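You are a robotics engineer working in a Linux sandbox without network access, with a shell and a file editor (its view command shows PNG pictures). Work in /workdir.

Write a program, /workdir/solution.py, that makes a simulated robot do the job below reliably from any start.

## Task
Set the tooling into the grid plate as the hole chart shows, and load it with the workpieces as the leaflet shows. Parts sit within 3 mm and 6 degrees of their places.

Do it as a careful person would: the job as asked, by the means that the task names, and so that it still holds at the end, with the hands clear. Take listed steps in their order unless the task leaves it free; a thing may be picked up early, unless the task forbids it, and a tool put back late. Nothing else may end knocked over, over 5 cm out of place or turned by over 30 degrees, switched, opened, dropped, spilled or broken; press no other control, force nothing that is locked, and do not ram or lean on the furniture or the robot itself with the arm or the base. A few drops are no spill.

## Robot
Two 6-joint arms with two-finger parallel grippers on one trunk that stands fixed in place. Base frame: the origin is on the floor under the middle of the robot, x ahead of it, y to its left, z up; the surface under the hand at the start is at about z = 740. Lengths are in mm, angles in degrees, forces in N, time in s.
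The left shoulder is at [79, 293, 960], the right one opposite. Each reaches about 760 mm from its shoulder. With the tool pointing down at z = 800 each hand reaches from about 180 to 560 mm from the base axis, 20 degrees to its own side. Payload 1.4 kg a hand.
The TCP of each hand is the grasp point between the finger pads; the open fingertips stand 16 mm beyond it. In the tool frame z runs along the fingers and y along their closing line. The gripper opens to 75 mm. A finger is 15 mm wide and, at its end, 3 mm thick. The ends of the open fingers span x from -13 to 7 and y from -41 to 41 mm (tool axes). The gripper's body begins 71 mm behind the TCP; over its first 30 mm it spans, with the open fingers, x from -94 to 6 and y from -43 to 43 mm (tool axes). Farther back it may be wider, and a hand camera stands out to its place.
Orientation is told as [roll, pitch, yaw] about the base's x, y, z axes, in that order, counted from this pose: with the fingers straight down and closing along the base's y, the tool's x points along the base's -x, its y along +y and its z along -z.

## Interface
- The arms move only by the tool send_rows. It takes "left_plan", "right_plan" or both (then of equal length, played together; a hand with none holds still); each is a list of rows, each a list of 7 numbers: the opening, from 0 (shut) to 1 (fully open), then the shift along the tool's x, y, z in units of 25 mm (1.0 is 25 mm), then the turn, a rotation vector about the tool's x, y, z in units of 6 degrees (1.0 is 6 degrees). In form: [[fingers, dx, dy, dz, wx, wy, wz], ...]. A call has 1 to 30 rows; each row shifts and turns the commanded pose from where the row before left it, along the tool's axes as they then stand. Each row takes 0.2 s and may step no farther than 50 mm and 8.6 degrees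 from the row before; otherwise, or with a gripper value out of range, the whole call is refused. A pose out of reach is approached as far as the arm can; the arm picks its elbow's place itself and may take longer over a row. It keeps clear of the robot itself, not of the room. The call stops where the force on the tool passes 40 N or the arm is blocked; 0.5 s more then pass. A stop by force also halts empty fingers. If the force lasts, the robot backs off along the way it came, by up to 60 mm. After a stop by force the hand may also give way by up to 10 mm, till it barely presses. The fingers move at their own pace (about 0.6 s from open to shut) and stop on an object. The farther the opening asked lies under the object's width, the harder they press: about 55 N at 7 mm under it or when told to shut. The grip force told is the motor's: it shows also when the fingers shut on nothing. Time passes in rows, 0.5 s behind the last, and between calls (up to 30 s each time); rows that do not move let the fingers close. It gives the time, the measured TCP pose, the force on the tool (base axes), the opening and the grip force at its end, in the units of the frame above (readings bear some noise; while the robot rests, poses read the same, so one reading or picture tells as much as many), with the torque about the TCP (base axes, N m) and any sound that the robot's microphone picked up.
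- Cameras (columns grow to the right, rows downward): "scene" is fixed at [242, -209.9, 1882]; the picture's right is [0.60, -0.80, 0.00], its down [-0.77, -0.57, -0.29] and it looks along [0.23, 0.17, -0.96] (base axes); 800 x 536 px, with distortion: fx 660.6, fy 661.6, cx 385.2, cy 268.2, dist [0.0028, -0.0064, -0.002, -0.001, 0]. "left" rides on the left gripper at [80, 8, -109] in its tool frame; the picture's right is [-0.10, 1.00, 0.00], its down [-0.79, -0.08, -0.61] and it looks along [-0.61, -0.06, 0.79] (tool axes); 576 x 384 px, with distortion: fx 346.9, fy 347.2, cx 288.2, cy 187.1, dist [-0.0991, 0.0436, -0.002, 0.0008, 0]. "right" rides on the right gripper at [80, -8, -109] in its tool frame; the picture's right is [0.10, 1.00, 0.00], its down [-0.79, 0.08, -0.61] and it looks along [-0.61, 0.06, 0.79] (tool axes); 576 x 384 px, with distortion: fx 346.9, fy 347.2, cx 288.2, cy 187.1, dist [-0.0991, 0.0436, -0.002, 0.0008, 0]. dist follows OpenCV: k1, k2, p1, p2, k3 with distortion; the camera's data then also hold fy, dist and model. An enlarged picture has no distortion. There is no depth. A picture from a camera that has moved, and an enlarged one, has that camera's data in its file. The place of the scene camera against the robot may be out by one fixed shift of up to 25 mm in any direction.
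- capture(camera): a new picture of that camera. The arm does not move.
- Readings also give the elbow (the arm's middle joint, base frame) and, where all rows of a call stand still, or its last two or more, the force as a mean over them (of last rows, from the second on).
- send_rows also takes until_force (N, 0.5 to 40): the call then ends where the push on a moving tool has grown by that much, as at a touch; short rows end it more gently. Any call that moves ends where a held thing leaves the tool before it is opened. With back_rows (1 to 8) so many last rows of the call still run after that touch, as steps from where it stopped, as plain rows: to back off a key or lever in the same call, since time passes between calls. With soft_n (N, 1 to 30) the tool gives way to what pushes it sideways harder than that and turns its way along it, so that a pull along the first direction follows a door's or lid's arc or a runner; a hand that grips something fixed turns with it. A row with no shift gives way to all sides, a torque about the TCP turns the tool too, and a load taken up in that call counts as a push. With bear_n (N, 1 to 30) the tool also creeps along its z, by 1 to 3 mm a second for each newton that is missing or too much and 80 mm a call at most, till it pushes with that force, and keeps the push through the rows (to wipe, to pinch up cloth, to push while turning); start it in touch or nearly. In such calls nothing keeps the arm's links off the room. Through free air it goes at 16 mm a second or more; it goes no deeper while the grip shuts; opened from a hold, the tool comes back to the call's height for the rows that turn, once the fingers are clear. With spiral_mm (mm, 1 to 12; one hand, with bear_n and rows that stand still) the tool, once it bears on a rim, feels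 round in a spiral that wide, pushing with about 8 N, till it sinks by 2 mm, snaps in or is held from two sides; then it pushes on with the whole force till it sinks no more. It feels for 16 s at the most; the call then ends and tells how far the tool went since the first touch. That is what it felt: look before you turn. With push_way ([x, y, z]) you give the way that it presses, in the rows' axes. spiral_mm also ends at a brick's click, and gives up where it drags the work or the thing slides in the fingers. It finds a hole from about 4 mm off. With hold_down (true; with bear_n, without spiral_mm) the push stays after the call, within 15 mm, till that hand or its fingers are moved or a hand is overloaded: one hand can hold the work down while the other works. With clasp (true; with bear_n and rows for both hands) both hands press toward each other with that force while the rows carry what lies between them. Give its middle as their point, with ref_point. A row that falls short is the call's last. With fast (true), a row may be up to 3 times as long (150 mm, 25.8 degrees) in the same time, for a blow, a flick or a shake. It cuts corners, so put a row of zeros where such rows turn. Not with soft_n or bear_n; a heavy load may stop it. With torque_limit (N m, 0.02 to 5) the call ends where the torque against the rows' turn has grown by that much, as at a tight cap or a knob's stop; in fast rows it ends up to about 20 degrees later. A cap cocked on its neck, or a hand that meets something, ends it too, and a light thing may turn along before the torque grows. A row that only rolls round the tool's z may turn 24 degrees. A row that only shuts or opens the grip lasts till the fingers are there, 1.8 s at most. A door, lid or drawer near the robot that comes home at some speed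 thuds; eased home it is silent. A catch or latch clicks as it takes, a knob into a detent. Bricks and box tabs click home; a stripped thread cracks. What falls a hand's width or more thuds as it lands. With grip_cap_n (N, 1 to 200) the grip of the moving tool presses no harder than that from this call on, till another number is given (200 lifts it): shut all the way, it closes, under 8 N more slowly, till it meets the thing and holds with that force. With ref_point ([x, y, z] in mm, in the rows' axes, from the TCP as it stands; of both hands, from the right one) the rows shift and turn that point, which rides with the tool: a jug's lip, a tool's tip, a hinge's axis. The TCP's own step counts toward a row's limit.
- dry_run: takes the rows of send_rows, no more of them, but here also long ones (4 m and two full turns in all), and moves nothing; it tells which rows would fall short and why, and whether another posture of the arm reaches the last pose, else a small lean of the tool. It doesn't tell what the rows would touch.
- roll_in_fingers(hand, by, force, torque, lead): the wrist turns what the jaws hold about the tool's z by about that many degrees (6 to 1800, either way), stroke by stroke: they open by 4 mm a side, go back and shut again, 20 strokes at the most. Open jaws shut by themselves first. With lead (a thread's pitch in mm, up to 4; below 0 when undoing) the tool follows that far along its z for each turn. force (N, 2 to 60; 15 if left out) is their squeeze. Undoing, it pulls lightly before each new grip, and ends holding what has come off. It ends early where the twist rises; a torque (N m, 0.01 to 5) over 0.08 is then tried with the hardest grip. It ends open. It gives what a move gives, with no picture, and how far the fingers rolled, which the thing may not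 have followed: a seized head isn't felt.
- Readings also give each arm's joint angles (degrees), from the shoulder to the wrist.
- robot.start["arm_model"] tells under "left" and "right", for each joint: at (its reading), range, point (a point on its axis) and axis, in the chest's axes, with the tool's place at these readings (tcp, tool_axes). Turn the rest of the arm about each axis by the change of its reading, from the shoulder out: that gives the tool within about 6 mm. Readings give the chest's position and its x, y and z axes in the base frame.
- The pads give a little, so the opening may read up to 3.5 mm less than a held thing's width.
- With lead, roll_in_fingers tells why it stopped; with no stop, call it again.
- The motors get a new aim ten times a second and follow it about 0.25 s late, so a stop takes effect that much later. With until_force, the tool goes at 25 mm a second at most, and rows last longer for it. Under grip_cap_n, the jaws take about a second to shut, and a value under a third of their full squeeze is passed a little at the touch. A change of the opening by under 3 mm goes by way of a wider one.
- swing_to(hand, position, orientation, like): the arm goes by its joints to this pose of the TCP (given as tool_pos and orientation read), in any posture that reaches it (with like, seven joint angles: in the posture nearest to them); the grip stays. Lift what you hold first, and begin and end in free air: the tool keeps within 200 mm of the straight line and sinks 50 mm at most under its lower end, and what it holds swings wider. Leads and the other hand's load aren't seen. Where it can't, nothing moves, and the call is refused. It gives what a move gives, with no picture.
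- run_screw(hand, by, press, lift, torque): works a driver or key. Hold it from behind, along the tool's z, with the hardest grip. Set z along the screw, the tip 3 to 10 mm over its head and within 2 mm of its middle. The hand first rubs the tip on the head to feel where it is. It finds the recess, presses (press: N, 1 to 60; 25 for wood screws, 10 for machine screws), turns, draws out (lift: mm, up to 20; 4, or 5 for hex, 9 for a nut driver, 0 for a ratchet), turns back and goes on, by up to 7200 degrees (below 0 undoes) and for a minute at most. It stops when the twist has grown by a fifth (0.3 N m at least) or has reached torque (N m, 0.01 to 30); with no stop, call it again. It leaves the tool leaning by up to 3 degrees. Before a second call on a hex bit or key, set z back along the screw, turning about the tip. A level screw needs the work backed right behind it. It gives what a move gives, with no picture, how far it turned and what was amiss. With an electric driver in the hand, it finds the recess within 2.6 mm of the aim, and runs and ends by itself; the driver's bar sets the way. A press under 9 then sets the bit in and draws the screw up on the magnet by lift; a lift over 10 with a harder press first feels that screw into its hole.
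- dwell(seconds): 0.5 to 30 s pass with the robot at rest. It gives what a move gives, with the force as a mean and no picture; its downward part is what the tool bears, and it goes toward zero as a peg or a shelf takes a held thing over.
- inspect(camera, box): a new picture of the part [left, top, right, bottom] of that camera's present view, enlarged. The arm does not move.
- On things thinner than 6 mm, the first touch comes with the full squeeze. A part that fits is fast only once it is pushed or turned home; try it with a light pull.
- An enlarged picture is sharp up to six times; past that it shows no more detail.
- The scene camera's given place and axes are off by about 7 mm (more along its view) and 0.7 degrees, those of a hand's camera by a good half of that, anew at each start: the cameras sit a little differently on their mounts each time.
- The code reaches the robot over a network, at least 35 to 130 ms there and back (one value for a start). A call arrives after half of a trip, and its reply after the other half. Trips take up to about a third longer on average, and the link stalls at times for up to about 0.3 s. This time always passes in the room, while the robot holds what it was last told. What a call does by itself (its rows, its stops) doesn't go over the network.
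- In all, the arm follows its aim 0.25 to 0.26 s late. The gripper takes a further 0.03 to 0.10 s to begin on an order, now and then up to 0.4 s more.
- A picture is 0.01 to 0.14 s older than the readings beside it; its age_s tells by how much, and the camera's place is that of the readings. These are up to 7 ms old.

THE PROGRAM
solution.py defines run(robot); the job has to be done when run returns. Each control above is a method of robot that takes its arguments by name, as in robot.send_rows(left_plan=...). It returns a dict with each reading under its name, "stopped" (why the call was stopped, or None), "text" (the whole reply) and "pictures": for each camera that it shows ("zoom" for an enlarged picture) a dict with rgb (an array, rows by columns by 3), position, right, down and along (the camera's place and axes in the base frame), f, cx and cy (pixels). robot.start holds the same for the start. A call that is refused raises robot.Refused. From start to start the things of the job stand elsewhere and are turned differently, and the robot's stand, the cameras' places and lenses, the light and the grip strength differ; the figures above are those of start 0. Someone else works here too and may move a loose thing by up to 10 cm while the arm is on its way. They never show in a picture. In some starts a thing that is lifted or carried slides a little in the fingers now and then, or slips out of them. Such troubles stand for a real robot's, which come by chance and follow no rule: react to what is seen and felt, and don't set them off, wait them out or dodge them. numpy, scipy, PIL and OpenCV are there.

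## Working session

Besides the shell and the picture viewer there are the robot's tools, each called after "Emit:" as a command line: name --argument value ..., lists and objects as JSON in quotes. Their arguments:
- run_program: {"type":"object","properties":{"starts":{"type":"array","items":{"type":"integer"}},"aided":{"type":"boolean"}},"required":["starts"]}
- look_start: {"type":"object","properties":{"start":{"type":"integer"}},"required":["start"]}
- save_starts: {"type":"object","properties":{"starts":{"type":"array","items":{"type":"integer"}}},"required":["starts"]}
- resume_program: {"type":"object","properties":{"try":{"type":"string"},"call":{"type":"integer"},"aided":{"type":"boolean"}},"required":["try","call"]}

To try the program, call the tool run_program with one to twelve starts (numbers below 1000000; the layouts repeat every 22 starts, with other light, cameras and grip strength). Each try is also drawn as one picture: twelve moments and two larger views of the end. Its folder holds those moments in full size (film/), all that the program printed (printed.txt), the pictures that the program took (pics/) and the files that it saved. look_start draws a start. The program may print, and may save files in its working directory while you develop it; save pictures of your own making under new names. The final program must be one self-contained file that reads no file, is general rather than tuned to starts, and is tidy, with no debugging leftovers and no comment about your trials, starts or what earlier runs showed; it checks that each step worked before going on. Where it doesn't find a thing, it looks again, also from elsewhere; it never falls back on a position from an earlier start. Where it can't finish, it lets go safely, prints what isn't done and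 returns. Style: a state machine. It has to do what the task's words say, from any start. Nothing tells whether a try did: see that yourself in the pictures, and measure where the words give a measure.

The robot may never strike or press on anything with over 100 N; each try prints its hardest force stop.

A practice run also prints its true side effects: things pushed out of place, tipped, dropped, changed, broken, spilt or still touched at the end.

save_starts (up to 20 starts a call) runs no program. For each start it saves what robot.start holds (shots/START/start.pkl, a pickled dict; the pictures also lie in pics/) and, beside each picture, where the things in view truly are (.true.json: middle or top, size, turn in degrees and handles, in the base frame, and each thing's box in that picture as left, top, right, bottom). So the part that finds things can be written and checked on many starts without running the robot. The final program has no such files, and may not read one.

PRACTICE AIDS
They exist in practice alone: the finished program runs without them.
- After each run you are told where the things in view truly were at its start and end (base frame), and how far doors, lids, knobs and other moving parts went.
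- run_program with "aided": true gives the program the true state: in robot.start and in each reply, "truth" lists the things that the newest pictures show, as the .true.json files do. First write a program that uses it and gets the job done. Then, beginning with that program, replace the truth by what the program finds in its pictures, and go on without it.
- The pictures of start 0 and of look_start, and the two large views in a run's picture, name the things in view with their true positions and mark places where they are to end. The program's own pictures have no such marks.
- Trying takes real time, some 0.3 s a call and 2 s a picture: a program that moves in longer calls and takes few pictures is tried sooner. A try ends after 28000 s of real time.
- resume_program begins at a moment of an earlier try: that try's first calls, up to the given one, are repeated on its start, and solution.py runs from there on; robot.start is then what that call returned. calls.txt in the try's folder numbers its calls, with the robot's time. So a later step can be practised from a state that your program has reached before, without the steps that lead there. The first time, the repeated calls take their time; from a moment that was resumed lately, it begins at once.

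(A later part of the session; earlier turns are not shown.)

```bash
cd /workdir && cat src/f_space.py src/g_plan.py
```

```text
from d_fit import *  # dev
from e_arm import *  # dev
# ------------------------------------------------------------------- free space


def hand_balls():
    """Balls that fill a hand, as rows of x, y, z, radius and the finger's side (or 0)."""
    balls, levels = [], [-54, -30, -11, 16]
    for z in (14.6, 11, 7, 2, -4, -11, -19, -28, -38, -50):
        radius, back = np.interp(z, levels, [12.5, 7.5, 3.8, 1.4]), np.interp(z, levels, [-94, -48, -29.5, -5])
        count = 1 + int(np.ceil((6.8 - back - 2 * radius) / (5 + radius)))
        balls += [[x, side * radius, z, radius, side] for side in (-1, 1)
                  for x in np.linspace(back + 1.2 * radius, 6.8 - radius, count)]
    balls += [[x, y, -77, 15, 0] for x in (-82, -57, -31, -6) for y in (-30, 0, 30)]
    balls += [[-44, 0, z, 32, 0] for z in (-105, -140, -172)]
    balls += [[x, 0, -122, 9, 0] for x in (5, 25, 45, 65)]
    balls = np.array(balls + [[-85, 0, -95, 16, 0], [87, -8, -118, 11, 0], [87, 8, -118, 11, 0]], float)
    balls[:, 3] += 0.03 * norm(balls[:, :3] - 14 * EZ)
    return balls


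HAND_BALLS = hand_balls()
FINGERTIPS = HAND_BALLS[HAND_BALLS[:, 2] > -25]


def placed_balls(T, points, radius):
    points = apply(T, points)
    return np.concatenate([points, np.broadcast_to(radius, points.shape[:-1])[..., None]], -1)


def hand_at(tool, opening, balls=HAND_BALLS):
    return placed_balls(tool, balls[:, :3] + balls[:, 4:] * opening / 2 * EY, balls[:, 3])


def links_at(arm, q):
    """Balls around the arm's links, from the wrist to the shoulder."""
    _, p, axes = chain(q + arm.model.zeros)
    shoulder, elbow, wrist, hand = (p[..., k, :] for k in range(1, 5))
    points = [hand + 62 * axes[..., 4, :], wrist + 35 * axes[..., 4, :], *np.linspace(wrist, elbow, 6),
              *np.linspace(elbow, shoulder, 6)[1:-1]]
    return placed_balls(arm.model.base, np.stack(points, -2), np.repeat([46, 55], [4, 8]))


def gaps_to(bodies, balls, cap, table=True):
    """Each ball's distance, up to cap, from the table and from the (shape, pose) bodies."""
    flat = np.ascontiguousarray(balls.reshape(-1, 4).T, np.float32)
    low, high = flat[:3] - flat[3], flat[:2] + flat[3]
    gaps = np.minimum(low[2], cap) if table else np.full_like(low[2], cap)
    for shape, T in bodies:
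        corners = apply(T, shape.corners)
        first, last = (corners.min(0) - cap).tolist(), (corners.max(0) + cap).tolist()
        near = np.flatnonzero((low[2] < last[2]) & (low[0] < last[0]) & (low[1] < last[1])
                              & (high[0] > first[0]) & (high[1] > first[1]))
        if len(near):
            local = (flat[:3, near].T - T[:3, 3]) @ T[:3, :3]
            gaps[near] = np.minimum(gaps[near], shape.distances(local).min(1) - flat[3, near])
    return gaps.reshape(balls.shape[:-1])


def gap_between(balls, others):
    """The least distance between two sets of balls."""
    a, b = balls[..., :3], np.swapaxes(others[..., :3], -1, -2)
    squares = (a * a).sum(-1, keepdims=True) - 2 * a @ b + (b * b).sum(-2, keepdims=True)
    return (np.sqrt(abs(squares)) - balls[..., 3:] - others[..., None, :, 3]).min((-1, -2))


def clearance(arm, q, opening, bodies, cap=25.0, load=None, other=None):
    """The room around an arm in postures q; load is a held (shape, pose in the hand)."""
    tool, links = arm.model.tool(q), links_at(arm, q)
    hand = hand_at(tool, opening)
    balls = [hand, links]
    if load is not None:
        points = load[0].edges[::len(load[0].edges) // 60, :3]
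        balls.append(placed_balls(tool @ load[1], points, 1.0))
    balls = np.concatenate(balls, -2)
    room = gaps_to(bodies, balls, cap).min(-1)
    room = np.where(gap_between(hand[..., -3:, :], links) > 8, room, -1.0)
    if other is not None:
        obstacle = np.vstack([hand_at(other.tool, other.opening)[::-2], links_at(other, other.q)])
        room = np.minimum(room, gap_between(balls, obstacle) - 12)
    return room


def route(arm, goal, groups, load=None):
    """Waypoints that take the arm to the posture goal clear of each group of bodies, or None."""
    start = arm.commanded
    ends = arm.model.tool(np.array([start, goal]))

    def room(q):
        return np.array([clearance(arm, q, arm.opening, bodies, 33, load, arm.rig.other(arm)) for bodies in groups])

    def risk(a, b):
        """How many of three ever narrower margins a line misses; they widen with the distance from the ends."""
        line = np.linspace(a, b, int(3 + (abs(b - a) * [2, 2, 2, 1, 1, 1]).max() / 3))
        marks = HAND_BALLS[[0, -1], :3]
        gone = norm(apply(arm.model.tool(line), marks)[:, None] - apply(ends, marks)).min(-1)
        along = room(line)
        return sum((along < np.minimum((np.minimum(at_ends, near) - give + 0.12 * gone).min(-1), far)).any()
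                   for near, give, far in ((24, 1.5, 32), (10, 1.5, 20), (10, 8.5, 13)))

    def vias(q, T):
        above = arm.model.angles(shifted(T, np.outer([45, 100], EZ)))
        lifted = q - np.outer([0, 7, 16, 30], [0, 1, 0, 0, 0, 0])
        folded = [[q[0], *arm.parked[1:4], *q[4:] * share] for share in (1, 0)]
        options = np.vstack([lifted, above, folded, [q[0], 0, -10, -40, 0, 0]])
        return [via for via in options if (via == q).all() or joint_room(via) > -1]

    def length(*postures):
        return sum((abs(b - a) * [1.5, 1.5, 1.2, 1, 1, 0.8]).max() for a, b in itertools.pairwise(postures))

    at_ends = room(np.array([start, goal]))[:, None]
    first = [(via, risk(start, via)) for via in vias(start, ends[0])]
    last = [(via, risk(via, goal)) for via in vias(goal, ends[1])]
    for bearable in range(3):
        pairs = [(a, b) for a, risk_a in first for b, risk_b in last if max(risk_a, risk_b) <= bearable]
        for a, b in sorted(pairs, key=lambda pair: length(start, *pair, goal)):
            if risk(a, b) <= bearable:
                REC.say("  route risk", bearable) if bearable else 0  # dev
                return [q for before, q in itertools.pairwise([start, a, b, goal]) if (q != before).any()] or [goal]
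    return None
from f_space import *  # dev
# ------------------------------------------------------------ grasps and plans

# Where on the pads (tool frame) a part may be pinched, and in what steps (degrees) the hand is turned about that.
PINCHES = {(-1, 0, 9): 6, (-2.5, 0, 12.5): 6, (3, 0, 12.5): 3}
EDGE_PINCHES = PINCHES | {(1, 0, 14.7): 6, (5.6, 0, 14.8): 6, (-3.3, 0, 14.8): 6}
ROUND = rz(np.arange(0, 360, 15))
HALF_TURNS = rz(np.array([0, 180]))
UPRIGHT, LYING = np.eye(3), ry(90)
PAD, HOVER, GAPE = 9 * EZ, 32.0, 11.0
# How far ahead of the arms' axes a hand camera has to stay to pass the robot's platform.
CAMERA_LIMIT = 145


def both_ways_up(symmetries):
    return np.concatenate([symmetries, rx(180) @ symmetries])


def bite(points):
    """How far inside the outline of the pads some points of the tool frame lie."""
    x, z = points[..., 0], points[..., 2]
    return np.minimum.reduce([16 - z, 6.8 - x, 0.74 * (x + 5) + 0.67 * (16 - z)])


def centred_pinches(grasps, surface):
    """Of some grasps on a surface those that hold, moved midway between their contacts, with widths and costs."""
    local = apply(inverse(grasps), surface).astype(np.float32)
    depth, outmost, contacts, taper = bite(local), [], [], 0
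    for side in (1, -1):
        wide, exact, narrow = (np.where(depth > margin, side * local[..., 1], -99) for margin in (-2, 0, 5))
        touch = np.exp((exact - exact.max(1, keepdims=True)) / 0.5)[..., None]
        contacts.append((touch * local).sum(1) / touch.sum(1))
        outmost.append(wide.max(1))
        taper = taper + wide.max(1) - narrow.max(1)
    span, widths = contacts[0] - contacts[1], outmost[0] + outmost[1]
    lever = norm(np.cross(inverse(grasps)[:, :3, 3] - contacts[0], unit(span)))
    costs = (angle_between(span, EY) / 12) ** 2 + (taper / 1.1) ** 2 + lever / 12 + 30 / np.maximum(widths, 1)
    holding = (costs < 30) & (widths < FULL_OPENING - 7)
    centred = grasps @ pose(p=np.outer(outmost[0] - outmost[1], EY) / 2)
    return centred[holding], widths[holding], costs[holding]


class Kind:
    """A kind of part: its shape, its symmetries, how it can rest and how it can be held.

    Holds are (place, closing axis, width, cost); they and the ends of the pins are given
    in the coordinates that the shape was given in.  A part is set down in one of its rests
    and may also be found in one of its leans.
    """

    def __init__(self, name, shape, symmetries, holds, rests, leans, pins=(), pinches=PINCHES):
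        self.name, self.shape, self.symmetries, self.round = name, shape, symmetries, len(symmetries) > 4
        self.rests, self.leans, self.pins = rests, [*rests, *leans], np.reshape(pins, (-1, 3)) - shape.middle
        self.surface = np.random.default_rng(0).permutation(np.vstack([shape.edges[:, :3], shape.skin[:, :3]]))[:900]
        grasps = []
        for (place, axis, width, cost), pinch in itertools.product(holds, pinches):
            tools = (pose(turn_onto(EY, axis) @ ry(np.arange(0, 360, pinches[pinch])), place - shape.middle)
                     @ pose(p=-np.array(pinch)))
            balls = hand_at(tools, width + 10)
            free = (shape.distances(balls[..., :3]).min(-1) > balls[..., 3]).all(-1)
            grasps += [(tool, width, cost + (7 - bite(np.array(pinch))) ** 2 / 13) for tool in tools[free]]
        self.grasps, self.widths, self.costs = map(np.array, zip(*grasps))

    def held_as(self, in_hand, width):
        """This kind with no other grasp than the given one."""
        kind = copy.copy(self)
        kind.grasps, kind.widths, kind.costs = inverse(in_hand)[None], np.array([width]), np.zeros(1)
        return kind

    def pinched_by(self, grasps):
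        """This kind with those of some arbitrary grasps that hold it by friction."""
        kind = copy.copy(self)
        kind.symmetries, kind.round = np.eye(3)[None], False
        kind.grasps, kind.widths, kind.costs = map(np.concatenate, zip(
            *(centred_pinches(some, self.surface) for some in np.array_split(grasps, 20))))
        return kind

    def squared(self, T):
        """The same pose with a round part spun about its axis until its y is level."""
        axis = T[:3, 2]
        if not self.round or abs(axis[2]) > 0.995:
            return T
        y = unit(np.cross(EZ, axis))
        return pose(np.column_stack([np.cross(y, axis), y, axis]), T[:3, 3])

    def squeezed(self, hold):
        """The holds into which the pads may turn a part as they come to lie flat on it."""
        for normal in hold[1, :3] * ([[1, 1, 0], [0, 0, 1]] if self.round else np.eye(3)):
            if norm(normal) > 0.45:
                T = pose(turn_onto(hold[:3, :3] @ unit(normal), EY), PAD) @ shifted(hold, -PAD)
                yield shifted(T, -T[1, 3] * EY)

    def dent(self, hold, opening):
        """How deep a part would sink into the pads in a hold."""
        points = apply(hold, self.surface)
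        return np.mean([np.minimum(bite(points), side * points[:, 1] - opening / 2).max() for side in (1, -1)])

    def nearest_twin(self, T, like):
        """Of the poses that look the same as T, the one turned least from like."""
        twins = T[:3, :3] @ self.symmetries
        R = twins[np.argmax(np.sum(twins * like[:3, :3], (1, 2)))]
        return pose(turn_onto(like[:3, 2], R[:, 2]) @ like[:3, :3] if self.round else R, T[:3, 3])


KINDS = {kind.name: kind for kind in [
    Kind("vee block", VEE, HALF_TURNS,
         [((0, 0, 20.5), EY, 20, 0), ((0, 0, 25), EX, 66, 1.5), ((0, 0, 31), EX, 66, 2)]
         + [((side * x, 0, z), EY, 20, cost) for side in (-1, 1) for x, z, cost in ((20, 25, 0.4), (26, 30, 2))],
         [UPRIGHT, rx(90)], rx([45, 180]), [(-25, 0, 0), (25, 0, 0)]),
    Kind("stud", STUD, ROUND,
         [((0, 0, z), EY, 13, cost) for z, cost in ((18.5, 0), (22, 0.2), (13, 2))]
         + [((0, -slant / 25, 20.5), rx(slant) @ EY, 18, 1) for slant in (-28, -18, 18, 28)] + [((0, 0, 16.5), EZ, 33, 3)],
         [UPRIGHT, LYING], ry([45]), [(0, 0, 0)]),
    Kind("mandrel", MANDREL, ROUND,
         [((0, 0, 17), EY, 30, 0), ((0, 0, 29.5), EY, 20, 0.5)]
         + [((0, -slant / 10, 22), rx(slant) @ EY, 32, abs(slant) / 16) for slant in (-32, -25, 25, 32)],
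         [UPRIGHT, ry(40), ry(115)], ry([80, 180]), [(0, 0, 0)]),
    Kind("knob nest", NEST, HALF_TURNS, [((0, y, 19), EX, 38, abs(y) / 40) for y in (0, -22, 22, -44, 44)],
         [UPRIGHT, LYING, ry(32)], ry([180]), [(0, -37.5, 0), (0, 37.5, 0)]),
    Kind("shaft", SHAFT, both_ways_up(ROUND),
         [((0, 0, 0), EY, 24, 0), ((0, 0, 15), EY, 24, 0.5), ((0, 0, 34), EY, 16, 2), ((0, 0, 50), EY, 16, 3)],
         [LYING], ry([80])),
    Kind("nameplate", NAMEPLATE, both_ways_up(HALF_TURNS),
         [((0, y, 1.5), ry(slant) @ EX, 40, y / 30 + abs(slant) / 5) for y in (0, 14, 36)
          for slant in (0, -6, 6, -12, 12)], [UPRIGHT], [rx(12), ry(25)], pinches=EDGE_PINCHES),
    *[Kind(f"{colour} ring", shape, both_ways_up(ROUND), [((0, 0, 7), EY, 36, 0), ((0, 0, 11), EY, 36, 0.2)],
           [UPRIGHT], ry([30, 60, 90])) for colour, shape in RINGS.items()],
    *[Kind(f"{colour} knob", shape, ROUND,
           [((0, 0, 10), EY, 24, 0), ((0, 0, 15.5), EY, 24, 0.2), ((0, 0, 10), EZ, 20, 0.5)],
           [UPRIGHT, LYING], ry([40, 140, 180])) for colour, shape in KNOBS.items()]]}


def upward(tool):
    """The steepest way up that keeps to the plane of the fingers."""
    closing = tool[..., :3, 1]
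    return unit(EZ - closing * closing[..., 2:])


class Station:
    """A pose of a part, with the cost for each arm of holding it there in each grasp.

    The costs are first reckoned from reach alone; check adds the surroundings, which the
    hand may brush by leeway.  A seat is a station that guides its part.
    """

    def __init__(self, kind, T, arms, cost=0.0, seat=False, leeway=0.0):
        self.kind, self.T, self.arms, self.cost = kind, kind.squared(T), arms, cost
        self.seat, self.leeway, self.checked = seat, leeway, False
        twins = self.T @ pose(kind.symmetries)
        vertical = np.einsum("si,gij->sgj", twins[:, 2, :3], kind.grasps[:, :3, :3])
        twin, grasp = np.nonzero((vertical[..., 2] < -0.35) & (abs(vertical[..., 1]) < 0.88))
        tools = twins[twin] @ kind.grasps[grasp]
        keep = apply(tools, HAND_BALLS[-1, :3])[:, 2] > HAND_BALLS[-1, 3] - leeway
        tools, grasp = tools[keep], grasp[keep]
        options = np.array([self.reach_cost(arm, tools) + kind.costs[grasp] for arm in arms])
        keep = np.isfinite(options).any(0)
        self.tools, self.grasp, self.options = tools[keep], grasp[keep], options[:, keep]
        self.openings = np.minimum(kind.widths[self.grasp] + GAPE, FULL_OPENING)
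        self.sum_up()

    def reach_cost(self, arm, tools):
        q, above = (arm.model.angles(shifted(tools, lift * EZ)) for lift in (0, HOVER))
        room = np.minimum(joint_room(q), joint_room(above) + 2)
        room[apply(forward(above), HAND_BALLS[-1, :3])[:, 0] < CAMERA_LIMIT] = 0
        overstretch = np.maximum(0.8 * abs(arm.model.zeros[3]) - 46 - q[:, 2], 0)
        cost = (np.maximum(-15 - q[:, 2], 0) / 20) ** 2 + overstretch
        cost += np.maximum(8 - room, 0) / 8 + norm(q[:, 4:] / [90, 200]) ** 2
        return np.where(room > 2, cost + 8 * tools[:, 2, 1] ** 2 + 1 + tools[:, 2, 2], np.inf)

    def sum_up(self):
        self.costs = np.full((len(self.arms), len(self.kind.grasps)), np.inf)
        for costs, options in zip(self.costs, self.options):
            np.minimum.at(costs, self.grasp, options)

    def check(self, bodies):
        for arm, options in zip(self.arms, self.options):
            possible = np.flatnonzero(np.isfinite(options))
            for chosen in np.split(possible, range(0, len(possible), 2000))[1:]:
                tools, opening = shifted(self.tools[chosen], 2 * self.seat * EZ), self.openings[chosen, None, None]
                shut = hand_at(tools, self.kind.widths[self.grasp[chosen], None, None], FINGERTIPS)
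                way_in = hand_at(shifted(tools, np.multiply.outer([0, 8, 18], upward(tools))), opening, FINGERTIPS)
                around = gaps_to([(self.kind.shape, self.T)], way_in, 6, table=False).min((0, 2))
                room = np.minimum.reduce([clearance(arm, arm.model.angles(tools), opening, bodies, 4), around - 1.5,
                                          gaps_to(bodies, np.array([shut, *way_in[1:]]), 4).min((0, 2))])
                free = (room > -self.leeway) & (around > min(2, 6 - self.leeway))
                options[chosen] += np.where(free, (4 - room) ** 2 / 8, np.inf)
        self.checked = True
        self.sum_up()

    def shun(self, tools):
        """Make the tool poses dearer that are turned like any of the given ones."""
        for tool in tools:
            self.options += 2 * np.exp((np.sum(self.tools[:, :3, :3] * tool[:3, :3], (1, 2)) - 3) / 0.2)

    def choice(self, arm, grasp):
        """The best tool pose for a grasp, and how far the fingers open around it."""
        best = np.argmin(np.where(self.grasp == grasp, self.options[self.arms.index(arm)], np.inf))
        return self.tools[best], self.openings[best]


def cheapest_legs(stations, bodies, direct, most=4):
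    """The cheapest way to carry a part from the first station to the last, and its cost.

    Each leg is (arm, grasp, from station, to station); a single leg needs direct.
    """
    while True:
        costs = np.array([station.costs.ravel() for station in stations])
        stay = np.array([station.cost for station in stations])
        reached, ways = np.where(np.arange(len(stations)) == 0, 0, np.inf), [[]] * len(stations)
        for leg in range(most):
            picking = reached[:, None] + costs
            total = picking.min(0) + costs + stay[:, None]
            reached[0] = total[[0] if direct or leg else [0, -1]] = np.inf
            holds = total.argmin(1)
            better = total.min(1) < reached
            ways = [ways[source] + [(hold, source, k)] if better[k] else ways[k]
                    for k, (hold, source) in enumerate(zip(holds, picking.argmin(0)[holds]))]
            reached = np.minimum(reached, total.min(1))
        unchecked = {k for _, *ends in ways[-1] for k in ends if not stations[k].checked}
        for k in unchecked:
            stations[k].check(bodies)
        if not unchecked:
            count = len(stations[0].kind.grasps)
            return reached[-1], [(stations[0].arms[hold // count], hold % count, stations[a], stations[b])
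                                 for hold, a, b in ways[-1]]
```

```bash
cd /workdir && cat src/h_cell.py src/j_job.py
```

```text
from g_plan import *  # dev
# ---------------------------------------------------- the table and looking at it

CLUTTER = Shape([("black", slab(3000, 3000, 0, 55))], spacing=500)
TRUNK = Shape([("black", slab(160, 160, 0, 700))], spacing=100)


def standing(shape, x=0.0, y=0.0, yaw=0.0):
    """A body whose own coordinates have their origin on the table at x, y."""
    return shape, pose(rz(yaw), [x, y, 0]) @ pose(p=shape.middle)


def resting(shape, R, point):
    return pose(R, point - (shape.corners @ R[2]).min() * EZ)


class Part:
    """A part of the job, where it was last seen."""

    def __init__(self, kind, T, support):
        self.kind, self.T, self.support = kind, T, support
        self.failures, self.urgent, self.tried = 0, None, []

    @property
    def body(self):
        return self.kind.shape, self.T


class Cell:
    """What is known of the table, and the arms' travel and looks over it."""

    def __init__(self, robot):
        self.rig, self.random = Rig(robot), np.random.default_rng(0)
        self.arms = list(self.rig.arms.values())
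        self.fixtures, self.parts, self.greys, self.tints = {}, [], {}, {}
        self.mat = slab(880, 1360, 0, 0)

    @property
    def trunk(self):
        left, right = (arm.model.base[:3, 3] * [1, 1, 0] for arm in self.arms)
        return pose(rz(heading(left - right) - 90), (left + right) / 2) @ pose(p=-self.arms[0].origin * EX)

    def things(self, without=None):
        return list(self.fixtures.values()) + [part.body for part in self.parts if part is not without]

    def ground(self, points):
        """Height of the table, the plate or a tray under each point."""
        heights = np.zeros(points.shape[:-1])
        for shape, T in list(self.fixtures.values())[:3]:
            over = (abs(apply(inverse(T), points)[..., :2]) < shape.half[:2]).all(-1)
            heights = np.where(over, shape.pieces[0][:, 2].max() + T[2, 3], heights)
        return heights

    def fit(self, shape, guess, views, reaches, without=None):
        """Fit a loose part's pose; sinking into the table, the plate or a tray counts against it."""
        fit = Fit(shape, guess, spread_of(4, 4, 4, 8, 8, 8), views, self.things(without), reaches)
        sunk = -gaps_to(self.things()[:3], placed_balls(fit.T, shape.pieces[0], 0), 0).min()
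        fit.support -= 0.08 * max(sunk - 3.5, 0)
        return fit

    def scattered(self, kind, point):
        """A random pose in which a part might lie near a point."""
        spot = point + self.random.normal(0, 5, 3)
        R = rz(self.random.uniform(0, 360)) @ self.random.choice([*kind.rests[1:], *kind.leans])
        return resting(kind.shape, R, [*spot[:2], self.ground(spot)])

    def robot_bodies(self):
        return [(shape, self.trunk @ T) for shape, T in (standing(PLATFORM, 40), standing(TRUNK))]

    def obstacles(self, without=None):
        return self.things(without) + self.robot_bodies()

    def go(self, arm, q, without=None, load=None, wary=False):
        """Travel to a posture; a wary arm keeps above anything that might lie about unseen."""
        waypoints = route(arm, q, [self.obstacles(without)] + wary * [[standing(CLUTTER)]], load)
        if waypoints is None:
            raise Stopped("there is no free way")
        arm.move(*waypoints, speed=25.0 if load else 40.0)

    def park(self, arm):
        if abs(arm.commanded - arm.parked).max() > 3:
            self.go(arm, arm.parked, wary=True)

    def take_post(self, arm, q):
        """Bring a hand's camera to rest in a posture; tells whether it got there."""
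        self.park(self.rig.other(arm))
        arm.grip = FULL_OPENING
        try:
            self.go(arm, q, wary=True)
        except Stopped as stop:
            REC.say("post", stop, q)  # dev
            arm.anchor()
            return False
        return True

    def posts(self, arm, tools, margin):
        """Of the tool poses, the postures that are within reach and clear, and their indices."""
        q = arm.model.angles(tools)
        chosen = np.flatnonzero((joint_room(q) > 2) & (q[:, 2] > -50) & (abs(q[:, 0]) < 75))
        room = clearance(arm, q[chosen], FULL_OPENING, self.obstacles() + [standing(CLUTTER)], margin)
        return q[chosen[room >= margin]], chosen[room >= margin]

    def views_for_plate(self):
        """Pictures that may show the plate: from the scene camera first, then from the hands."""
        for half, y in itertools.product((200, 140), (0, 150, -150, 280, -280)):
            yield self.rig.look("scene", slab(1.5 * half, 2 * half, 0, PLATE_TOP, at=(550, y)))
        for y, x in itertools.product((120, -120, 300, -300), range(440, 700, 40)):
            arm, target = self.arms[y < 0], np.array([x, y, PLATE_TOP])
            tools = looking_at(arm, target, heading(target - arm.model.base[:3, 3]), np.arange(65, 35, -5), 480)
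            postures = self.posts(arm, tools[tools[:, 0, 3] < 440], 40)[0]
            if len(postures) and self.take_post(arm, postures[0]):
                yield self.rig.look(arm.side)

    def find_plate(self):
        """Move the frame of reference onto the plate."""
        for view in self.views_for_plate():
            given = view.T
            if locate_by_lattice(view, trusted=False):
                middle, yaw = view.project(PLATE_TOP * EZ), heading((given @ inverse(view.T))[:3, 0])
                view.T = given
                self.rig.move_frame(inverse(pose(rz(yaw), view.at_height(middle, PLATE_TOP) * [1, 1, 0])))
                self.fixtures = {"plate": standing(PLATE), "tool tray": standing(TOOL_TRAY, 0, 272),
                                 "work tray": standing(WORK_TRAY, 0, -272),
                                 "chart": standing(CARD, 115, 230), "leaflet": standing(CARD, 115, -230)}
                return True
        return False

    def calibrate(self, arm, wanted=12):
        """Look at the plate from postures that differ as much as possible."""
        azimuth, elevation, distance, lift, roll = grid(range(-110, 111, 10), range(35, 76, 10),
                                                        (200, 260, 320, 400, 480), (5, 14), (-30, 0, 30))
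        visited, greys = [], []
        while len(arm.model.samples) < wanted and len(visited) < 2 * wanted:
            known = len(arm.model.samples)
            tools = looking_at(arm, PLATE_TOP * EZ, azimuth, elevation, distance, lift, roll)
            if known < 2:
                tools = tools[(distance >= 320) & (lift > 10) & (roll == 0)]
            q = self.posts(arm, tools, 45 if known < 4 else 25)[0]
            novelty = (norm((q[:, None] - visited) * [1.5, 1, 1, 1, 1, 0.7]).min(1) if visited
                       else -norm(q[:, 4:]))
            visited.append(q[np.argmax(novelty)])
            if self.take_post(arm, visited[-1]):
                view = self.rig.look(arm.side, HOLES, 50 if known < 4 else 20)
                measured = locate_by_lattice(view, trusted=known >= 4)
                if measured:
                    arm.model.learn(arm.q + arm.slack, *measured)
                    greys.append(plate_colour(view))
                    self.greys[arm.side] = np.median(greys, 0)
        REC.say("calibrated", len(arm.model.samples), len(visited))  # dev
        return len(arm.model.samples) >= wanted * 2 // 3

    def table_points(self, step):
        """Points of the table where a part could lie within reach."""
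        low, high = self.mat.min(0), self.mat.max(0)
        x, y = grid(np.arange(low[0], 210, step), np.arange(low[1], high[1], step))
        points = np.column_stack([x, y, 0 * x])
        reach = np.min([norm(points[:, :2] - arm.model.base[:2, 3]) for arm in self.arms], 0)
        return points[(apply(inverse(self.trunk), points)[:, 0] > 180) & (reach < 760)]

    def behind_card(self, points):
        local = CARD.middle + [apply(inverse(self.fixtures[name][1]), points) for name in ("chart", "leaflet")]
        return ((local[..., 0] > -2) & (abs(local[..., 1]) < CARD.half[1])).any(0)

    def survey(self, points):
        """Pictures that show each of the points from several sides."""
        options = []
        for arm in self.arms:
            bearing, reach, height, skew, elevation = grid(range(-70, 71, 14), (170, 260, 350, 440),
                                                           (290, 400), (-45, 0, 45), (55, 68, 81))
            bearing += self.random.uniform(-7, 7)
            eyes = (arm.model.base[:3, 3] * [1, 1, 0] + rz(bearing)[..., 0] * reach[:, None]
                    + height[:, None] * EZ)
            tools = looking_at(arm, eyes, bearing + skew, elevation, 0, 16)
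            options += [(arm, q) for q in self.posts(arm, tools, 30)[0]]
        cameras = np.array([arm.model.tool(q) @ arm.model.mount for arm, q in options])
        local, sight = apply(inverse(cameras), points), cameras[:, None, :3, 3] - points
        flat = local[..., :2] / np.maximum(local[..., 2:], 1)
        worth = (abs(flat[..., 0]) < 0.78) & (abs(flat[..., 1] + 0.31) < 0.19) & (unit(sight)[..., 2] > 0.66)
        worth = worth * np.minimum(420 / norm(sight), 1) ** 2
        worth /= worth.max(0) + 1e-9
        need, chosen = np.ones(len(points)), []
        while len(chosen) < 40 and (worth @ need).max() > 0.005 * len(points):
            best = np.argmax(worth @ need)
            chosen.append(options[best])
            need = np.maximum(need * (1 - 0.5 * worth[best]) - 0.1 * worth[best], 0)
            worth *= np.where(worth[best] > 0, np.minimum(angle_between(sight, sight[best]) / 25, 1), 1)
        views = []
        for arm, q in sorted(chosen, key=lambda option: (option[0].sign, option[0].sign * option[1][0])):
            if self.take_post(arm, q):
                views += [self.rig.inspect(arm.side, box) for box in ([0, 0, 0.52, 0.52], [0.48, 0, 1, 0.52])]
        return views

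    def vantages(self, arm, points, distances, count, without=None):
        """Visit postures from which an arm sees the points from different sides."""
        target, things = points.mean(0), self.things(without)
        skew, elevation, distance, roll = grid(range(-90, 91, 15), range(32, 83, 10), distances, (-30, 0, 30))
        azimuth = heading(target - arm.model.base[:3, 3]) + skew + self.random.uniform(-7, 7)
        tools = looking_at(arm, target, azimuth, elevation, distance, roll=roll)
        q, chosen = self.posts(arm, tools, 20)
        eyes = apply(tools[chosen], arm.model.mount[:3, 3])
        worth = np.array([1.01 - hidden_by(things, points, eye).mean() for eye in eyes]) ** 2 / distance[chosen]
        worth /= 1 + ((elevation[chosen] - 47) / 50) ** 2 + norm((q - arm.commanded) / 300) ** 2
        for _ in range(min(count + 2, len(q))):
            best = worth.argmax()
            worth *= np.minimum(angle_between(eyes - target, eyes[best] - target) / 50, 1)
            if count and self.take_post(arm, q[best]):
                count -= 1
                yield q[best]

    def close_views(self, arm, part):
        """Enlarged pictures of a part from two sides."""
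        points = apply(part.T, part.kind.shape.skin[::4, :3])
        return [self.register(self.rig.look(arm.side, points, 16))
                for _ in self.vantages(arm, points, (170, 220, 290, 380), 2, part)]

    def nearest_arm(self, point):
        return min(self.arms, key=lambda arm: norm(point - arm.model.base[:3, 3]))

    def register(self, view):
        """Correct the pose of a view by the plate's holes, if it shows enough of them."""
        shape, T = self.fixtures["plate"]
        if view.contains(view.project(HOLES)).sum() > 4:
            view.doubt = 0.02
            fit = Fit(shape, T, spread_of(1, 1, 1, 0.1, 0.1, 0.1), [view], self.things()[1:], (4, 2, 1))
            view.T, view.doubt = (T @ inverse(fit.T) @ view.T, 0.3) if fit.support > SURE else (view.T, 1.0)
        return view
from i_find import *  # dev
# ---------------------------------------------------------------------- the job


class Place:
    """Where a part belongs: at a height over the plate, midway between holes of the chart, and on what."""

    def __init__(self, name, holes, height=-PIN, base=None, R=UPRIGHT, aside=0):
        self.name, self.kind, self.base = f"{name} at {holes}", KINDS[name], base
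        self.part, self.tries, self.tried = None, 0, []
        middle = np.mean([HOLES[9 * (int(row) - 1) + "ABCDEFGHJ".index(column)] for column, row in holes.split("-")], 0)
        self.T = resting(self.kind.shape, R, middle + [0, aside, height])

    def bears(self, other):
        return other.base == self.kind.name and norm((other.T - self.T)[:2, 3]) < 2 * PITCH

    def holds(self, T):
        error = difference(self.kind.nearest_twin(T, self.T), self.T)
        return norm(error[:3]) < 2.8 and norm(error[3:]) < 5.5

    def shown_by(self, cell, part, views):
        fit = Fit(self.kind.shape, self.T, spread_of(1.5, 1.5, 1.5, 2, 2, 2), views, cell.things(part))
        REC.say("  shown", self.name, "%.2f" % fit.support, difference(fit.T, self.T))  # dev
        REC.note(tag="shown", k=part.kind.name, T=fit.T, views=len(views))  # dev
        return fit.support > SURE - 0.05 and self.holds(fit.T)

    def fill(self, part):
        self.part, part.T = part, self.T


def leaflet():
    """The steps in their order; the places of one step may be filled in any order."""
    return [[Place("vee block", holes) for holes in ("A5-A7", "D5-D7")],
            [Place("stud", hole) for hole in ("A3", "D3", "A2", "D2")],
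            [Place("mandrel", hole) for hole in ("J6", "F5")],
            [Place("knob nest", "F2-J2")],
            [Place("shaft", "A6-D6", 11.3, "vee block", rx(90))],
            [Place("nameplate", "A2-D3", 16, "stud")],
            [Place("black ring", "J6", 12, "mandrel"), Place("brass ring", "F5", 12, "mandrel")],
            [Place(f"{colour} knob", "F2-J2", 7, "knob nest", aside=y) for colour, y in zip(KNOBS, (35, 0, -35))]]


def free_spots(cell, part):
    """Spots on the mat, far apart and with room around them, where a part may be set down."""
    points = cell.table_points(20)
    edges = np.vstack([apply(T, shape.edges[:, :3]) for shape, T in cell.things(part)])
    room = cKDTree(edges[:, :2]).query(points[:, :2])[0] * (cell.ground(points) == 0)
    reach = np.array([norm(points[:, :2] - arm.model.base[:2, 3]) for arm in cell.arms])
    ahead = apply(inverse(cell.trunk), points)[:, 0]
    inland = np.minimum(points - cell.mat.min(0), cell.mat.max(0) - points)[:, :2].min(1)
    worth = np.minimum(room - part.kind.shape.radius, 45) - reach.max(0) / 25
    usable = (room > part.kind.shape.radius + 12) & (ahead > 250) & (inland > 70) & (reach.min(0) < 600)
    spots = []
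    for point in points[usable][np.argsort(-worth[usable])]:
        if all(norm(point - spot) > 90 for spot in spots):
            spots.append(point)
    return spots[:14]


def stations_on_mat(cell, part, kind, arms, rests, leeway=0.0):
    for spot, rest in itertools.product(free_spots(cell, part), rests):
        upright = rest is UPRIGHT
        span = 1 if upright and kind.round else 180 if upright or kind.name == "shaft" else 360
        cost = 4 + 3 * (upright and len(kind.pins) > 0) + 6 * (kind.name == "mandrel")
        for R in rz(np.arange(0, span, 22.5)) @ rest:
            yield Station(kind, resting(kind.shape, R, spot), arms, cost, leeway=leeway)


def stations_in_plate(cell, part, coming):
    kind = part.kind
    others = [other.body for other in cell.parts if other is not part] + coming
    if len(kind.pins) == 1:
        for hole in HOLES[(HOLES[:, 0] % 75 == 0) & (HOLES[:, 1] % 50 == 0)]:
            if gaps_to(others, np.append(hole + 10 * EZ, 0)[None], 30)[0] > kind.shape.half[0] + 10:
                yield Station(kind, resting(kind.shape, UPRIGHT, hole - PIN * EZ), cell.arms, 4, seat=True)


def source(cell, part, leeway=1.0, kind=None):
    """The station for picking a part up, rather in other ways than those that were tried in vain."""
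    station = Station(kind or part.kind, part.T, cell.arms, leeway=leeway)
    station.shun(part.tried)
    station.check(cell.obstacles(part))
    return station


def makeshift_source(cell, part):
    """The station for pinching a part anyhow; random pinches are bred from the best ones."""
    random, tools = cell.random, []
    for arm in cell.arms:
        pitch, lean, roll = random.uniform([-70, -50, -114], [20, 50, 114], (60000, 3)).T
        R = rz(heading(part.T[:3, 3] - arm.model.base[:3, 3])) @ ry(pitch) @ rx(lean) @ rz(roll) @ DOWN
        trials = pose(R, apply(part.T, random.choice(part.kind.shape.skin[:, :3], (len(R), 2)).mean(1))) @ pose(p=-PAD)
        clear = apply(trials, HAND_BALLS[-1, :3])[:, 2] > HAND_BALLS[-1, 3]
        tools += list(trials[clear & (joint_room(arm.model.angles(trials)) > 2)])
    tools = random.permutation(np.reshape(tools, (-1, 4, 4)))[:20000]
    for leeway in (12, 8, 5, 3):
        station = source(cell, part, leeway, part.kind.pinched_by(inverse(part.T) @ tools))
        best = station.tools[np.argsort(station.options.min(0))[:60]]
        tools = (best[:, None] @ pose(turn(random.normal(0, 3.5, (120, 3))), random.normal(0, 2, (120, 3)))).reshape(-1, 4, 4)
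    return station


def away_from(start, surcharge):
    """Cost and legs for just picking a part up; it then goes wherever its hold allows."""
    cost = start.costs.min(initial=np.inf)
    holds = np.argwhere(np.isfinite(start.costs) & (start.costs == cost))
    return cost + surcharge, [(start.arms[arm], grasp, start, None) for arm, grasp in holds[:1]]


def hemmed_in(cell, part, coming):
    """Whether the coming bodies would make a part much harder to pick up than it is now."""
    station = source(cell, part)
    cost = station.costs.min()
    station.check(coming)
    if np.isfinite(cost):
        return station.costs.min() > max(cost + 2, 8)
    return part.T[0, 3] > 0 and abs(part.T[1, 3]) < 2 * PLATE.half[1]


def hindrances(cell, part, others):
    """Those of some other parts without which a part would be much easier to pick up."""
    cost = source(cell, part).costs.min()
    for other in others:
        if cost > 10 and 0 < norm((other.T - part.T)[:2, 3]) < 250 and source(cell, other).costs.min() < 10:
            station = Station(part.kind, part.T, cell.arms, leeway=1.0)
            station.check([(shape, T) for shape, T in cell.obstacles(part) if T is not other.T])
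            if station.costs.min() < min(cost - 4 - 2 * len(part.tried), 14):
                yield other


def plans(cell, part, place, coming):
    """Ever more elaborate ways (cost, legs) toward a place; if bodies are coming first, they include a stop."""
    kind, bodies, start = part.kind, cell.obstacles(part) + coming, source(cell, part)
    seat, stops = Station(kind, place.T, cell.arms, seat=True), []
    seat.shun(place.tried)
    yield cheapest_legs([start, seat], bodies, not coming)
    if np.isfinite(start.costs).any():
        stops = [*stations_on_mat(cell, part, kind, cell.arms, kind.rests), *stations_in_plate(cell, part, coming)]
    cost, legs = cheapest_legs([start, *stops, seat], bodies, not coming)
    yield cost, legs
    onward = max(cost - start.costs.min() + 1, 12) if np.isfinite(cost) else 12
    yield away_from(source(cell, part, 3.5), onward)
    yield away_from(makeshift_source(cell, part), onward + 2)


def destination(cell, arm, part, held, wanted):
    """The station for a part that is held in a given way: the wanted one, or else one on the mat."""
    as_it_is = (arm.tool @ inverse(held.grasps[0]))[:3, :3]
    for stations in ([Station(held, wanted.T, [arm], seat=wanted.seat, leeway=2)] if wanted else [],
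                     stations_on_mat(cell, part, held, [arm], held.rests, 2),
                     stations_on_mat(cell, part, held, [arm], [as_it_is], 8)):
        for station in sorted(stations, key=lambda station: station.cost + station.costs.min()):
            station.check(cell.obstacles(part))
            if np.isfinite(station.costs.min()):
                return station
    raise Stopped("there is nowhere to put the part")
```

```bash
cd /workdir && cat src/k_hand.py
```

```text
from j_job import *  # dev
# -------------------------------------------------------------------- handling

NO_PUSH, STRAIGHTEST = np.zeros(3), -56

# By a kind's last word: its weight (N), how deep it sinks into its seat, how far it
# leans to catch the seat's rim and how far from the seat it first touches down.
SEATING = {"block": (2.8, PIN, 12, 5), "stud": (0.5, PIN, 12, 5), "mandrel": (0.6, PIN, 12, 5),
           "nest": (1.2, PIN, 12, 5), "shaft": (3.0, 0, 0, 0), "nameplate": (0.4, 7, 0, 2),
           "ring": (1.0, 12, 0, 2), "knob": (0.5, 7, 12, 5)}

# A known body, how far off it may appear, the support that shows it, and what to enlarge with which margin.
Landmark = collections.namedtuple("Landmark", "body spread proof points margin")


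class Hand:
    """Fine moves of an arm with one part, corrected by the arm's own camera.

    The first joint turns smoothly, so it sets the sideways position.  The others stick
    and slip, so along the arm's plane a part is dragged until its seat catches it.
    """

    def __init__(self, cell, arm, part):
        self.cell, self.arm, self.part = cell, arm, part
        self.weight, self.depth, self.lean, self.run_up = SEATING[part.kind.name.split()[-1]]
        self.point, self.correction, self.push = PAD, pose(), NO_PUSH
        self.hold, self.width = None, 0.0

    @property
    def tool(self):
        return self.correction @ self.arm.tool

    @property
    def gripping(self):
        return self.arm.grip == 0 and 2.5 < self.arm.opening < self.width + 4

    def angles(self, T):
        """The posture for a tool pose, or the nearest one in which the elbow is still steady."""
        q = self.arm.model.angles(inverse(self.correction) @ T)
        return q + np.maximum(STRAIGHTEST - q[..., 2:3], 0) * [0, -0.488, 1, -0.512, 0, 0]

    def miss(self, T):
        return apply(T, self.point) - apply(self.tool, self.point)

    def sideways(self, q):
        return unit(self.arm.model.base[:3, :3] @ rz(q[0] + self.arm.model.zeros[0])[:, 1] * [1, 1, 0])

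    def travel(self, T, way):
        """Go to a posture some way above a tool pose."""
        self.correction = pose()
        q = self.angles(shifted(T, way * HOVER + np.outer([22, 12, 0], EZ)))
        fine = (joint_room(q) > 2) & (q[:, 2] > -50) | [False, False, True]
        self.cell.park(self.cell.rig.other(self.arm))
        if self.hold is None:
            self.cell.go(self.arm, q[fine][0])
        else:
            self.cell.go(self.arm, q[fine][0], self.part, (self.part.kind.shape, self.hold))
        self.arm.anchor()

    def settle(self, T):
        """Shake the joints onto a pose, and learn the load from how far they stay under it."""
        arm, q, self.push = self.arm, self.angles(T), NO_PUSH
        shake = np.outer(np.linspace(1.6, 0.6, 8) * (-1) ** np.arange(8), arm.FRICTION)
        arm.play([*arm.steps([q], 12), *(q + shake), q])
        per_newton = strain(q, EZ)
        REC.say("  settle", self.miss(T), "load %.1f %+.1f" % (arm.load, (q - arm.q) @ per_newton / (per_newton @ per_newton)))  # dev
        arm.load += np.clip(0.7 * (q - arm.q) @ per_newton / (per_newton @ per_newton), -1, 1)

    def glide(self, T, rows, push=NO_PUSH, shake=0.0, in_plane=True):
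        """Move the point straight to where T has it, against the joints' friction and with a push (N)."""
        arm, tip = self.arm, pose(p=self.point)
        twist, side = difference(T @ tip, self.tool @ tip), self.sideways(arm.q)
        if in_plane:
            twist = np.concatenate([twist[:3] - side * (side @ twist[:3]), side * (side @ twist[3:])])
        path = np.array([nudged(self.tool @ tip, twist * share) for share in np.linspace(0, 1, rows)])
        q = self.angles(path @ inverse(tip)) - arm.slack
        q += np.clip((q[-1] - q[0]) / 0.25, -1, 1) * arm.drag
        q += strain(q, np.linspace(self.push, push, rows) @ arm.model.base[:3, :3], self.point)
        q += shake * np.outer((-1) ** np.arange(rows), arm.FRICTION)
        self.push = push
        arm.play([*arm.steps(q[:1]), *q[1:]])
        REC.say("  glide", np.array([np.cross(side, EZ), side, EZ]) @ -self.miss(T), difference(self.tool, T)[3:], arm.force)  # dev

    def relax(self):
        self.push, self.arm.load = NO_PUSH, 0.0
        self.arm.move(self.arm.q, speed=15.0)

    def sight(self, landmark):
        """Correct the tool's pose by a picture of a landmark; tells whether that showed."""
        shape, T = landmark.body
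        view = self.cell.rig.look(self.arm.side, landmark.points, landmark.margin)
        view.doubt = 0.02
        others = [other for other in self.cell.things(self.part) if other[0] is not shape]
        if self.hold is not None:
            others.append((self.part.kind.shape, self.arm.tool @ self.hold))
        fits = []
        for size in np.linspace(0, 3, 12):
            guess = nudged(inverse(self.correction) @ T, self.cell.random.normal(0, size, 6) @ landmark.spread ** 0.5)
            fits.append(Fit(shape, guess, landmark.spread, [view], others, (4, 2, 1)))
            if fits[-1].support > SURE:
                break
        fit = max(fits, key=lambda fit: fit.support)
        REC.say("  sight %.2f" % fit.support, difference(T, fit.T)[:3], len(fits), "q3 %.0f" % self.arm.q[2])  # dev
        REC.note(tag="sight", k=self.part.kind.name, T=fit.T) if shape is self.part.kind.shape else 0  # dev
        if fit.support > landmark.proof:
            self.correction = T @ inverse(fit.T)
        return fit.support > landmark.proof

    def swivel(self, distance, onward):
        """Shift the point sideways with the first joint; onward if it last turned the same way."""
        arm, q = self.arm, self.arm.commanded
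        step = np.degrees(distance / norm(apply(arm.reading, self.point)[:2]))
        q[0] = q[0] + 0.8 * step if onward else arm.q[0] + np.sign(step) * arm.FRICTION[0] + step
        arm.play([(arm.commanded + q) / 2, q])

    def align(self, T, tolerance, landmark):
        """Bring the point into the arm's plane through its place in T; tells whether the landmark showed."""
        last = 0.0
        for _ in range(6):
            seen = self.sight(landmark)
            distance = self.miss(T) @ self.sideways(self.arm.q)
            REC.say("  align %.2f" % distance)  # dev
            if abs(distance) < tolerance or not seen and self.hold is None:
                break
            self.swivel(distance, distance * last > 0)
            last = distance
        return seen

    def align_on_plate(self, T):
        """Align by the plate's holes or, where the nest hides them, by the nest."""
        spot = np.append(apply(T, self.point)[:2], PLATE_TOP - PIN)
        under = [(shape, place) for shape, place in self.cell.things(self.part)
                 if shape is PLATE or shape is NEST and (abs(apply(inverse(place), spot)) < shape.half)[:2].all()]
        self.align(T, 0.5, Landmark(under[-1], spread_of(1, 1, 1, 0.15, 0.15, 0.15), SURE,
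                                    spot, 28 + self.part.kind.shape.radius / 2))

    @property
    def part_as_landmark(self):
        return Landmark(self.part.body, spread_of(1.5, 1.5, 1, 0.1, 0.1, 0.1), 0.42,
                        apply(self.part.T, self.part.kind.shape.corners), 14)

    def reach_for(self, T, opening):
        """Hover over a grasp; tells whether the part is still seen there."""
        hover = shifted(T, upward(T) * HOVER)
        self.arm.grip = opening
        self.travel(T, upward(T))
        self.settle(hover)
        return self.align(hover, 1.5, self.part_as_landmark)

    def grip(self, T, grasp, width):
        """Sink onto a grasp, a low one till the fingertips touch, and shut; tells whether the part is held.

        A stretched arm is not where it is read, so it looks again after each move.  Fingers
        that are cramped by something else come closer together once they are around the part.
        """
        balls = hand_at(T, self.arm.opening, FINGERTIPS)
        wide, narrow = gaps_to(self.cell.things(self.part), np.array([balls, hand_at(T, width + 3, FINGERTIPS)]), 1)
        low = (balls[:, 2] - balls[:, 3] - self.cell.ground(balls[:, :3])).min() < 3
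        stretched, self.width = self.angles(T)[2] < -42, width
        for rows in (18, 6, 8, 6, 8, 6) if stretched else (9, 4, 4, 4):
            self.glide(shifted(T, -(2.5 if low else 0.3) * EZ), rows, in_plane=False)
            if stretched:
                self.sight(self.part_as_landmark)
            if norm(self.miss(T)) < 2.8 and self.miss(T)[2] > -1.5:
                break
            if (narrow - wide).max() > 1.5:
                self.arm.grip = width + 3
                REC.say("  narrowed")  # dev
        if max(stretched * self.miss(T) @ T[:3, 2], norm(self.miss(T)) - 7) > 3 + self.part.failures / 2:
            return False
        hold = shifted(inverse(grasp), self.miss(T) @ T[:3, :3] * [1, 0, 1])
        self.relax()
        self.arm.set_grip(0)
        REC.say("  opening %.1f of %.0f" % (self.arm.opening, width))  # dev
        if self.gripping:
            self.hold, self.width = hold, self.arm.opening + 1
        return self.gripping

    def lift(self, height):
        self.push, self.arm.load = NO_PUSH, self.weight
        self.glide(shifted(self.tool, height * EZ), 10, shake=0.7)

    def look_at_hold(self):
        """Measure how the part lies in the fingers; tells by how much (mm) that has changed."""
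        arm, kind, shape, before = self.arm, self.part.kind, self.part.kind.shape, self.hold
        view = self.cell.rig.look(arm.side, apply(arm.tool @ before, shape.corners), 12)
        view.doubt, axes, options = 0.05, np.kron(np.eye(2), arm.tool[:3, :3]), []
        for cocking in (0.7, 5, 0.7, 5, 0.7):
            spread = axes @ spread_of(2, 1, 2, cocking, 4, cocking) @ axes.T
            likely_holds = itertools.cycle([before, *kind.squeezed(before), self.hold])
            for size, likely in zip(np.linspace(0, 1, 36), likely_holds):
                guess = nudged(likely, self.cell.random.normal(0, size, 6) * [6, 0, 6, 2 * cocking, 20, cocking])
                fit = Fit(shape, arm.tool @ guess, spread, [view], reaches=(3.5 + cocking, 3, 1.5, 1))
                hold = inverse(arm.tool) @ fit.T
                change = norm(apply(hold, shape.corners) - apply(before, shape.corners)).max()
                misfit = np.clip(abs(kind.dent(hold, arm.opening) - 0.6) - 1, 0, 3)
                options.append((fit.support - 0.007 * min(change, 18) - 0.008 * cocking - misfit / 10, change, hold))
            worth, change, self.hold = max(options, key=lambda option: option[0])
            if worth > SURE + 0.04:
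                break
        self.part.support = worth
        REC.say("  hold %.2f (first %.2f)" % (worth, options[0][0]), difference(self.hold, before), "opening %.1f" % arm.opening)  # dev
        REC.note(tag="held", k=self.part.kind.name, T=arm.tool @ self.hold)  # dev
        return change

    def approaches(self, T):
        """The ways into the seat that leave room: (leading point, tool pose at the rim, run-up)."""
        kind, seated = self.part.kind, T @ self.hold
        side, bodies = self.sideways(self.angles(T)), self.cell.obstacles(self.part)
        bottom = apply(seated, kind.shape.corners)[:, 2].min()
        tips = apply(seated, kind.pins) if len(kind.pins) else np.array([[*seated[:2, 3], bottom]])
        options = []
        for share, way in itertools.product((1, 0.7, 0.4, 0), (1, -1)):
            R, run_up = turn(-side * way * share * self.lean), np.cross(side, EZ) * way * self.run_up
            lead = tips[np.argmin(tips @ R[2])]
            rim = pose(R, lead + self.depth * EZ) @ shifted(T, -lead)
            q = self.angles(shifted(rim, np.outer([1.3, -0.4], run_up)))
            room = np.minimum(clearance(self.arm, q, self.width, bodies, 3), joint_room(q)).min()
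            stretch = max(-50 - q[:, 2].min(), 0)
            options.append((3 - room + stretch / 4 - 2 * share - 0.35 * way, way, apply(inverse(T), lead), rim, run_up))
        options.sort(key=lambda option: option[0])
        reverse = next(option for option in options if option[1] != options[0][1])
        REC.say("  approach cost %.1f way %d, reverse %.1f" % (*options[0][:2], reverse[0]))  # dev
        return [option[2:] for option in (options[0], options[0], reverse) if option[0] < options[0][0] + 2.5]

    def insert(self, T, attempt):
        """Work the part into the seat where the tool has pose T; tells whether it went home."""
        approaches = self.approaches(T)
        self.point, rim, run_up = approaches[attempt % len(approaches)]
        aside = self.sideways(self.arm.q) * (0, 0, 0, 1.3, -1.3)[attempt % 5]
        start = shifted(rim, run_up + aside + 8 * EZ)
        self.settle(start)
        self.align_on_plate(start)
        self.glide(shifted(rim, run_up), 5, -1.5 * EZ)
        self.glide(shifted(rim, -0.6 * run_up), 10, -4 * EZ - 0.4 * run_up)
        self.glide(shifted(T, (self.depth - 3) * EZ), 10, -5 * EZ, 1.0)
        seated = T @ self.hold
        for force in (5, 8, 11):
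            self.glide(T, 8, -force * EZ, 1.0)
            if force > 5:
                self.look_at_hold()
            rise = (self.tool @ self.hold - seated)[2, 3]
            if not 1.2 < rise < self.depth - 1.5:
                break
        home = rise < 3 and norm(self.miss(T)[:2]) < 7
        REC.say("  INSERT", self.part.kind.name, attempt, "rise %.1f" % rise, self.arm.q.round(), home)  # dev
        if not home:
            self.relax()
            self.lift(self.depth + 16 - rise)
        return home

    def below(self):
        """The pose of the held part on the ground right under it."""
        T = self.tool @ self.hold
        return resting(self.part.kind.shape, T[:3, :3], [*T[:2, 3], self.cell.ground(T[:3, 3])])

    def set_down(self, T):
        """Lower the part until it touches the ground, about where the tool has pose T."""
        self.point = self.hold[:3, 3]
        self.settle(shifted(T, 15 * EZ))
        if self.cell.ground(apply(T, self.point)) > 0:
            self.align_on_plate(shifted(T, 15 * EZ))
        self.glide(T, 8)
        self.glide(self.tool, 4, -(0.7 + self.weight / 2) * EZ)

    def release(self, opening):
        self.relax()
        self.hold, self.point = None, PAD
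        self.arm.set_grip(opening)
        self.glide(shifted(self.tool, upward(self.tool) * HOVER), 8, in_plane=False)
```

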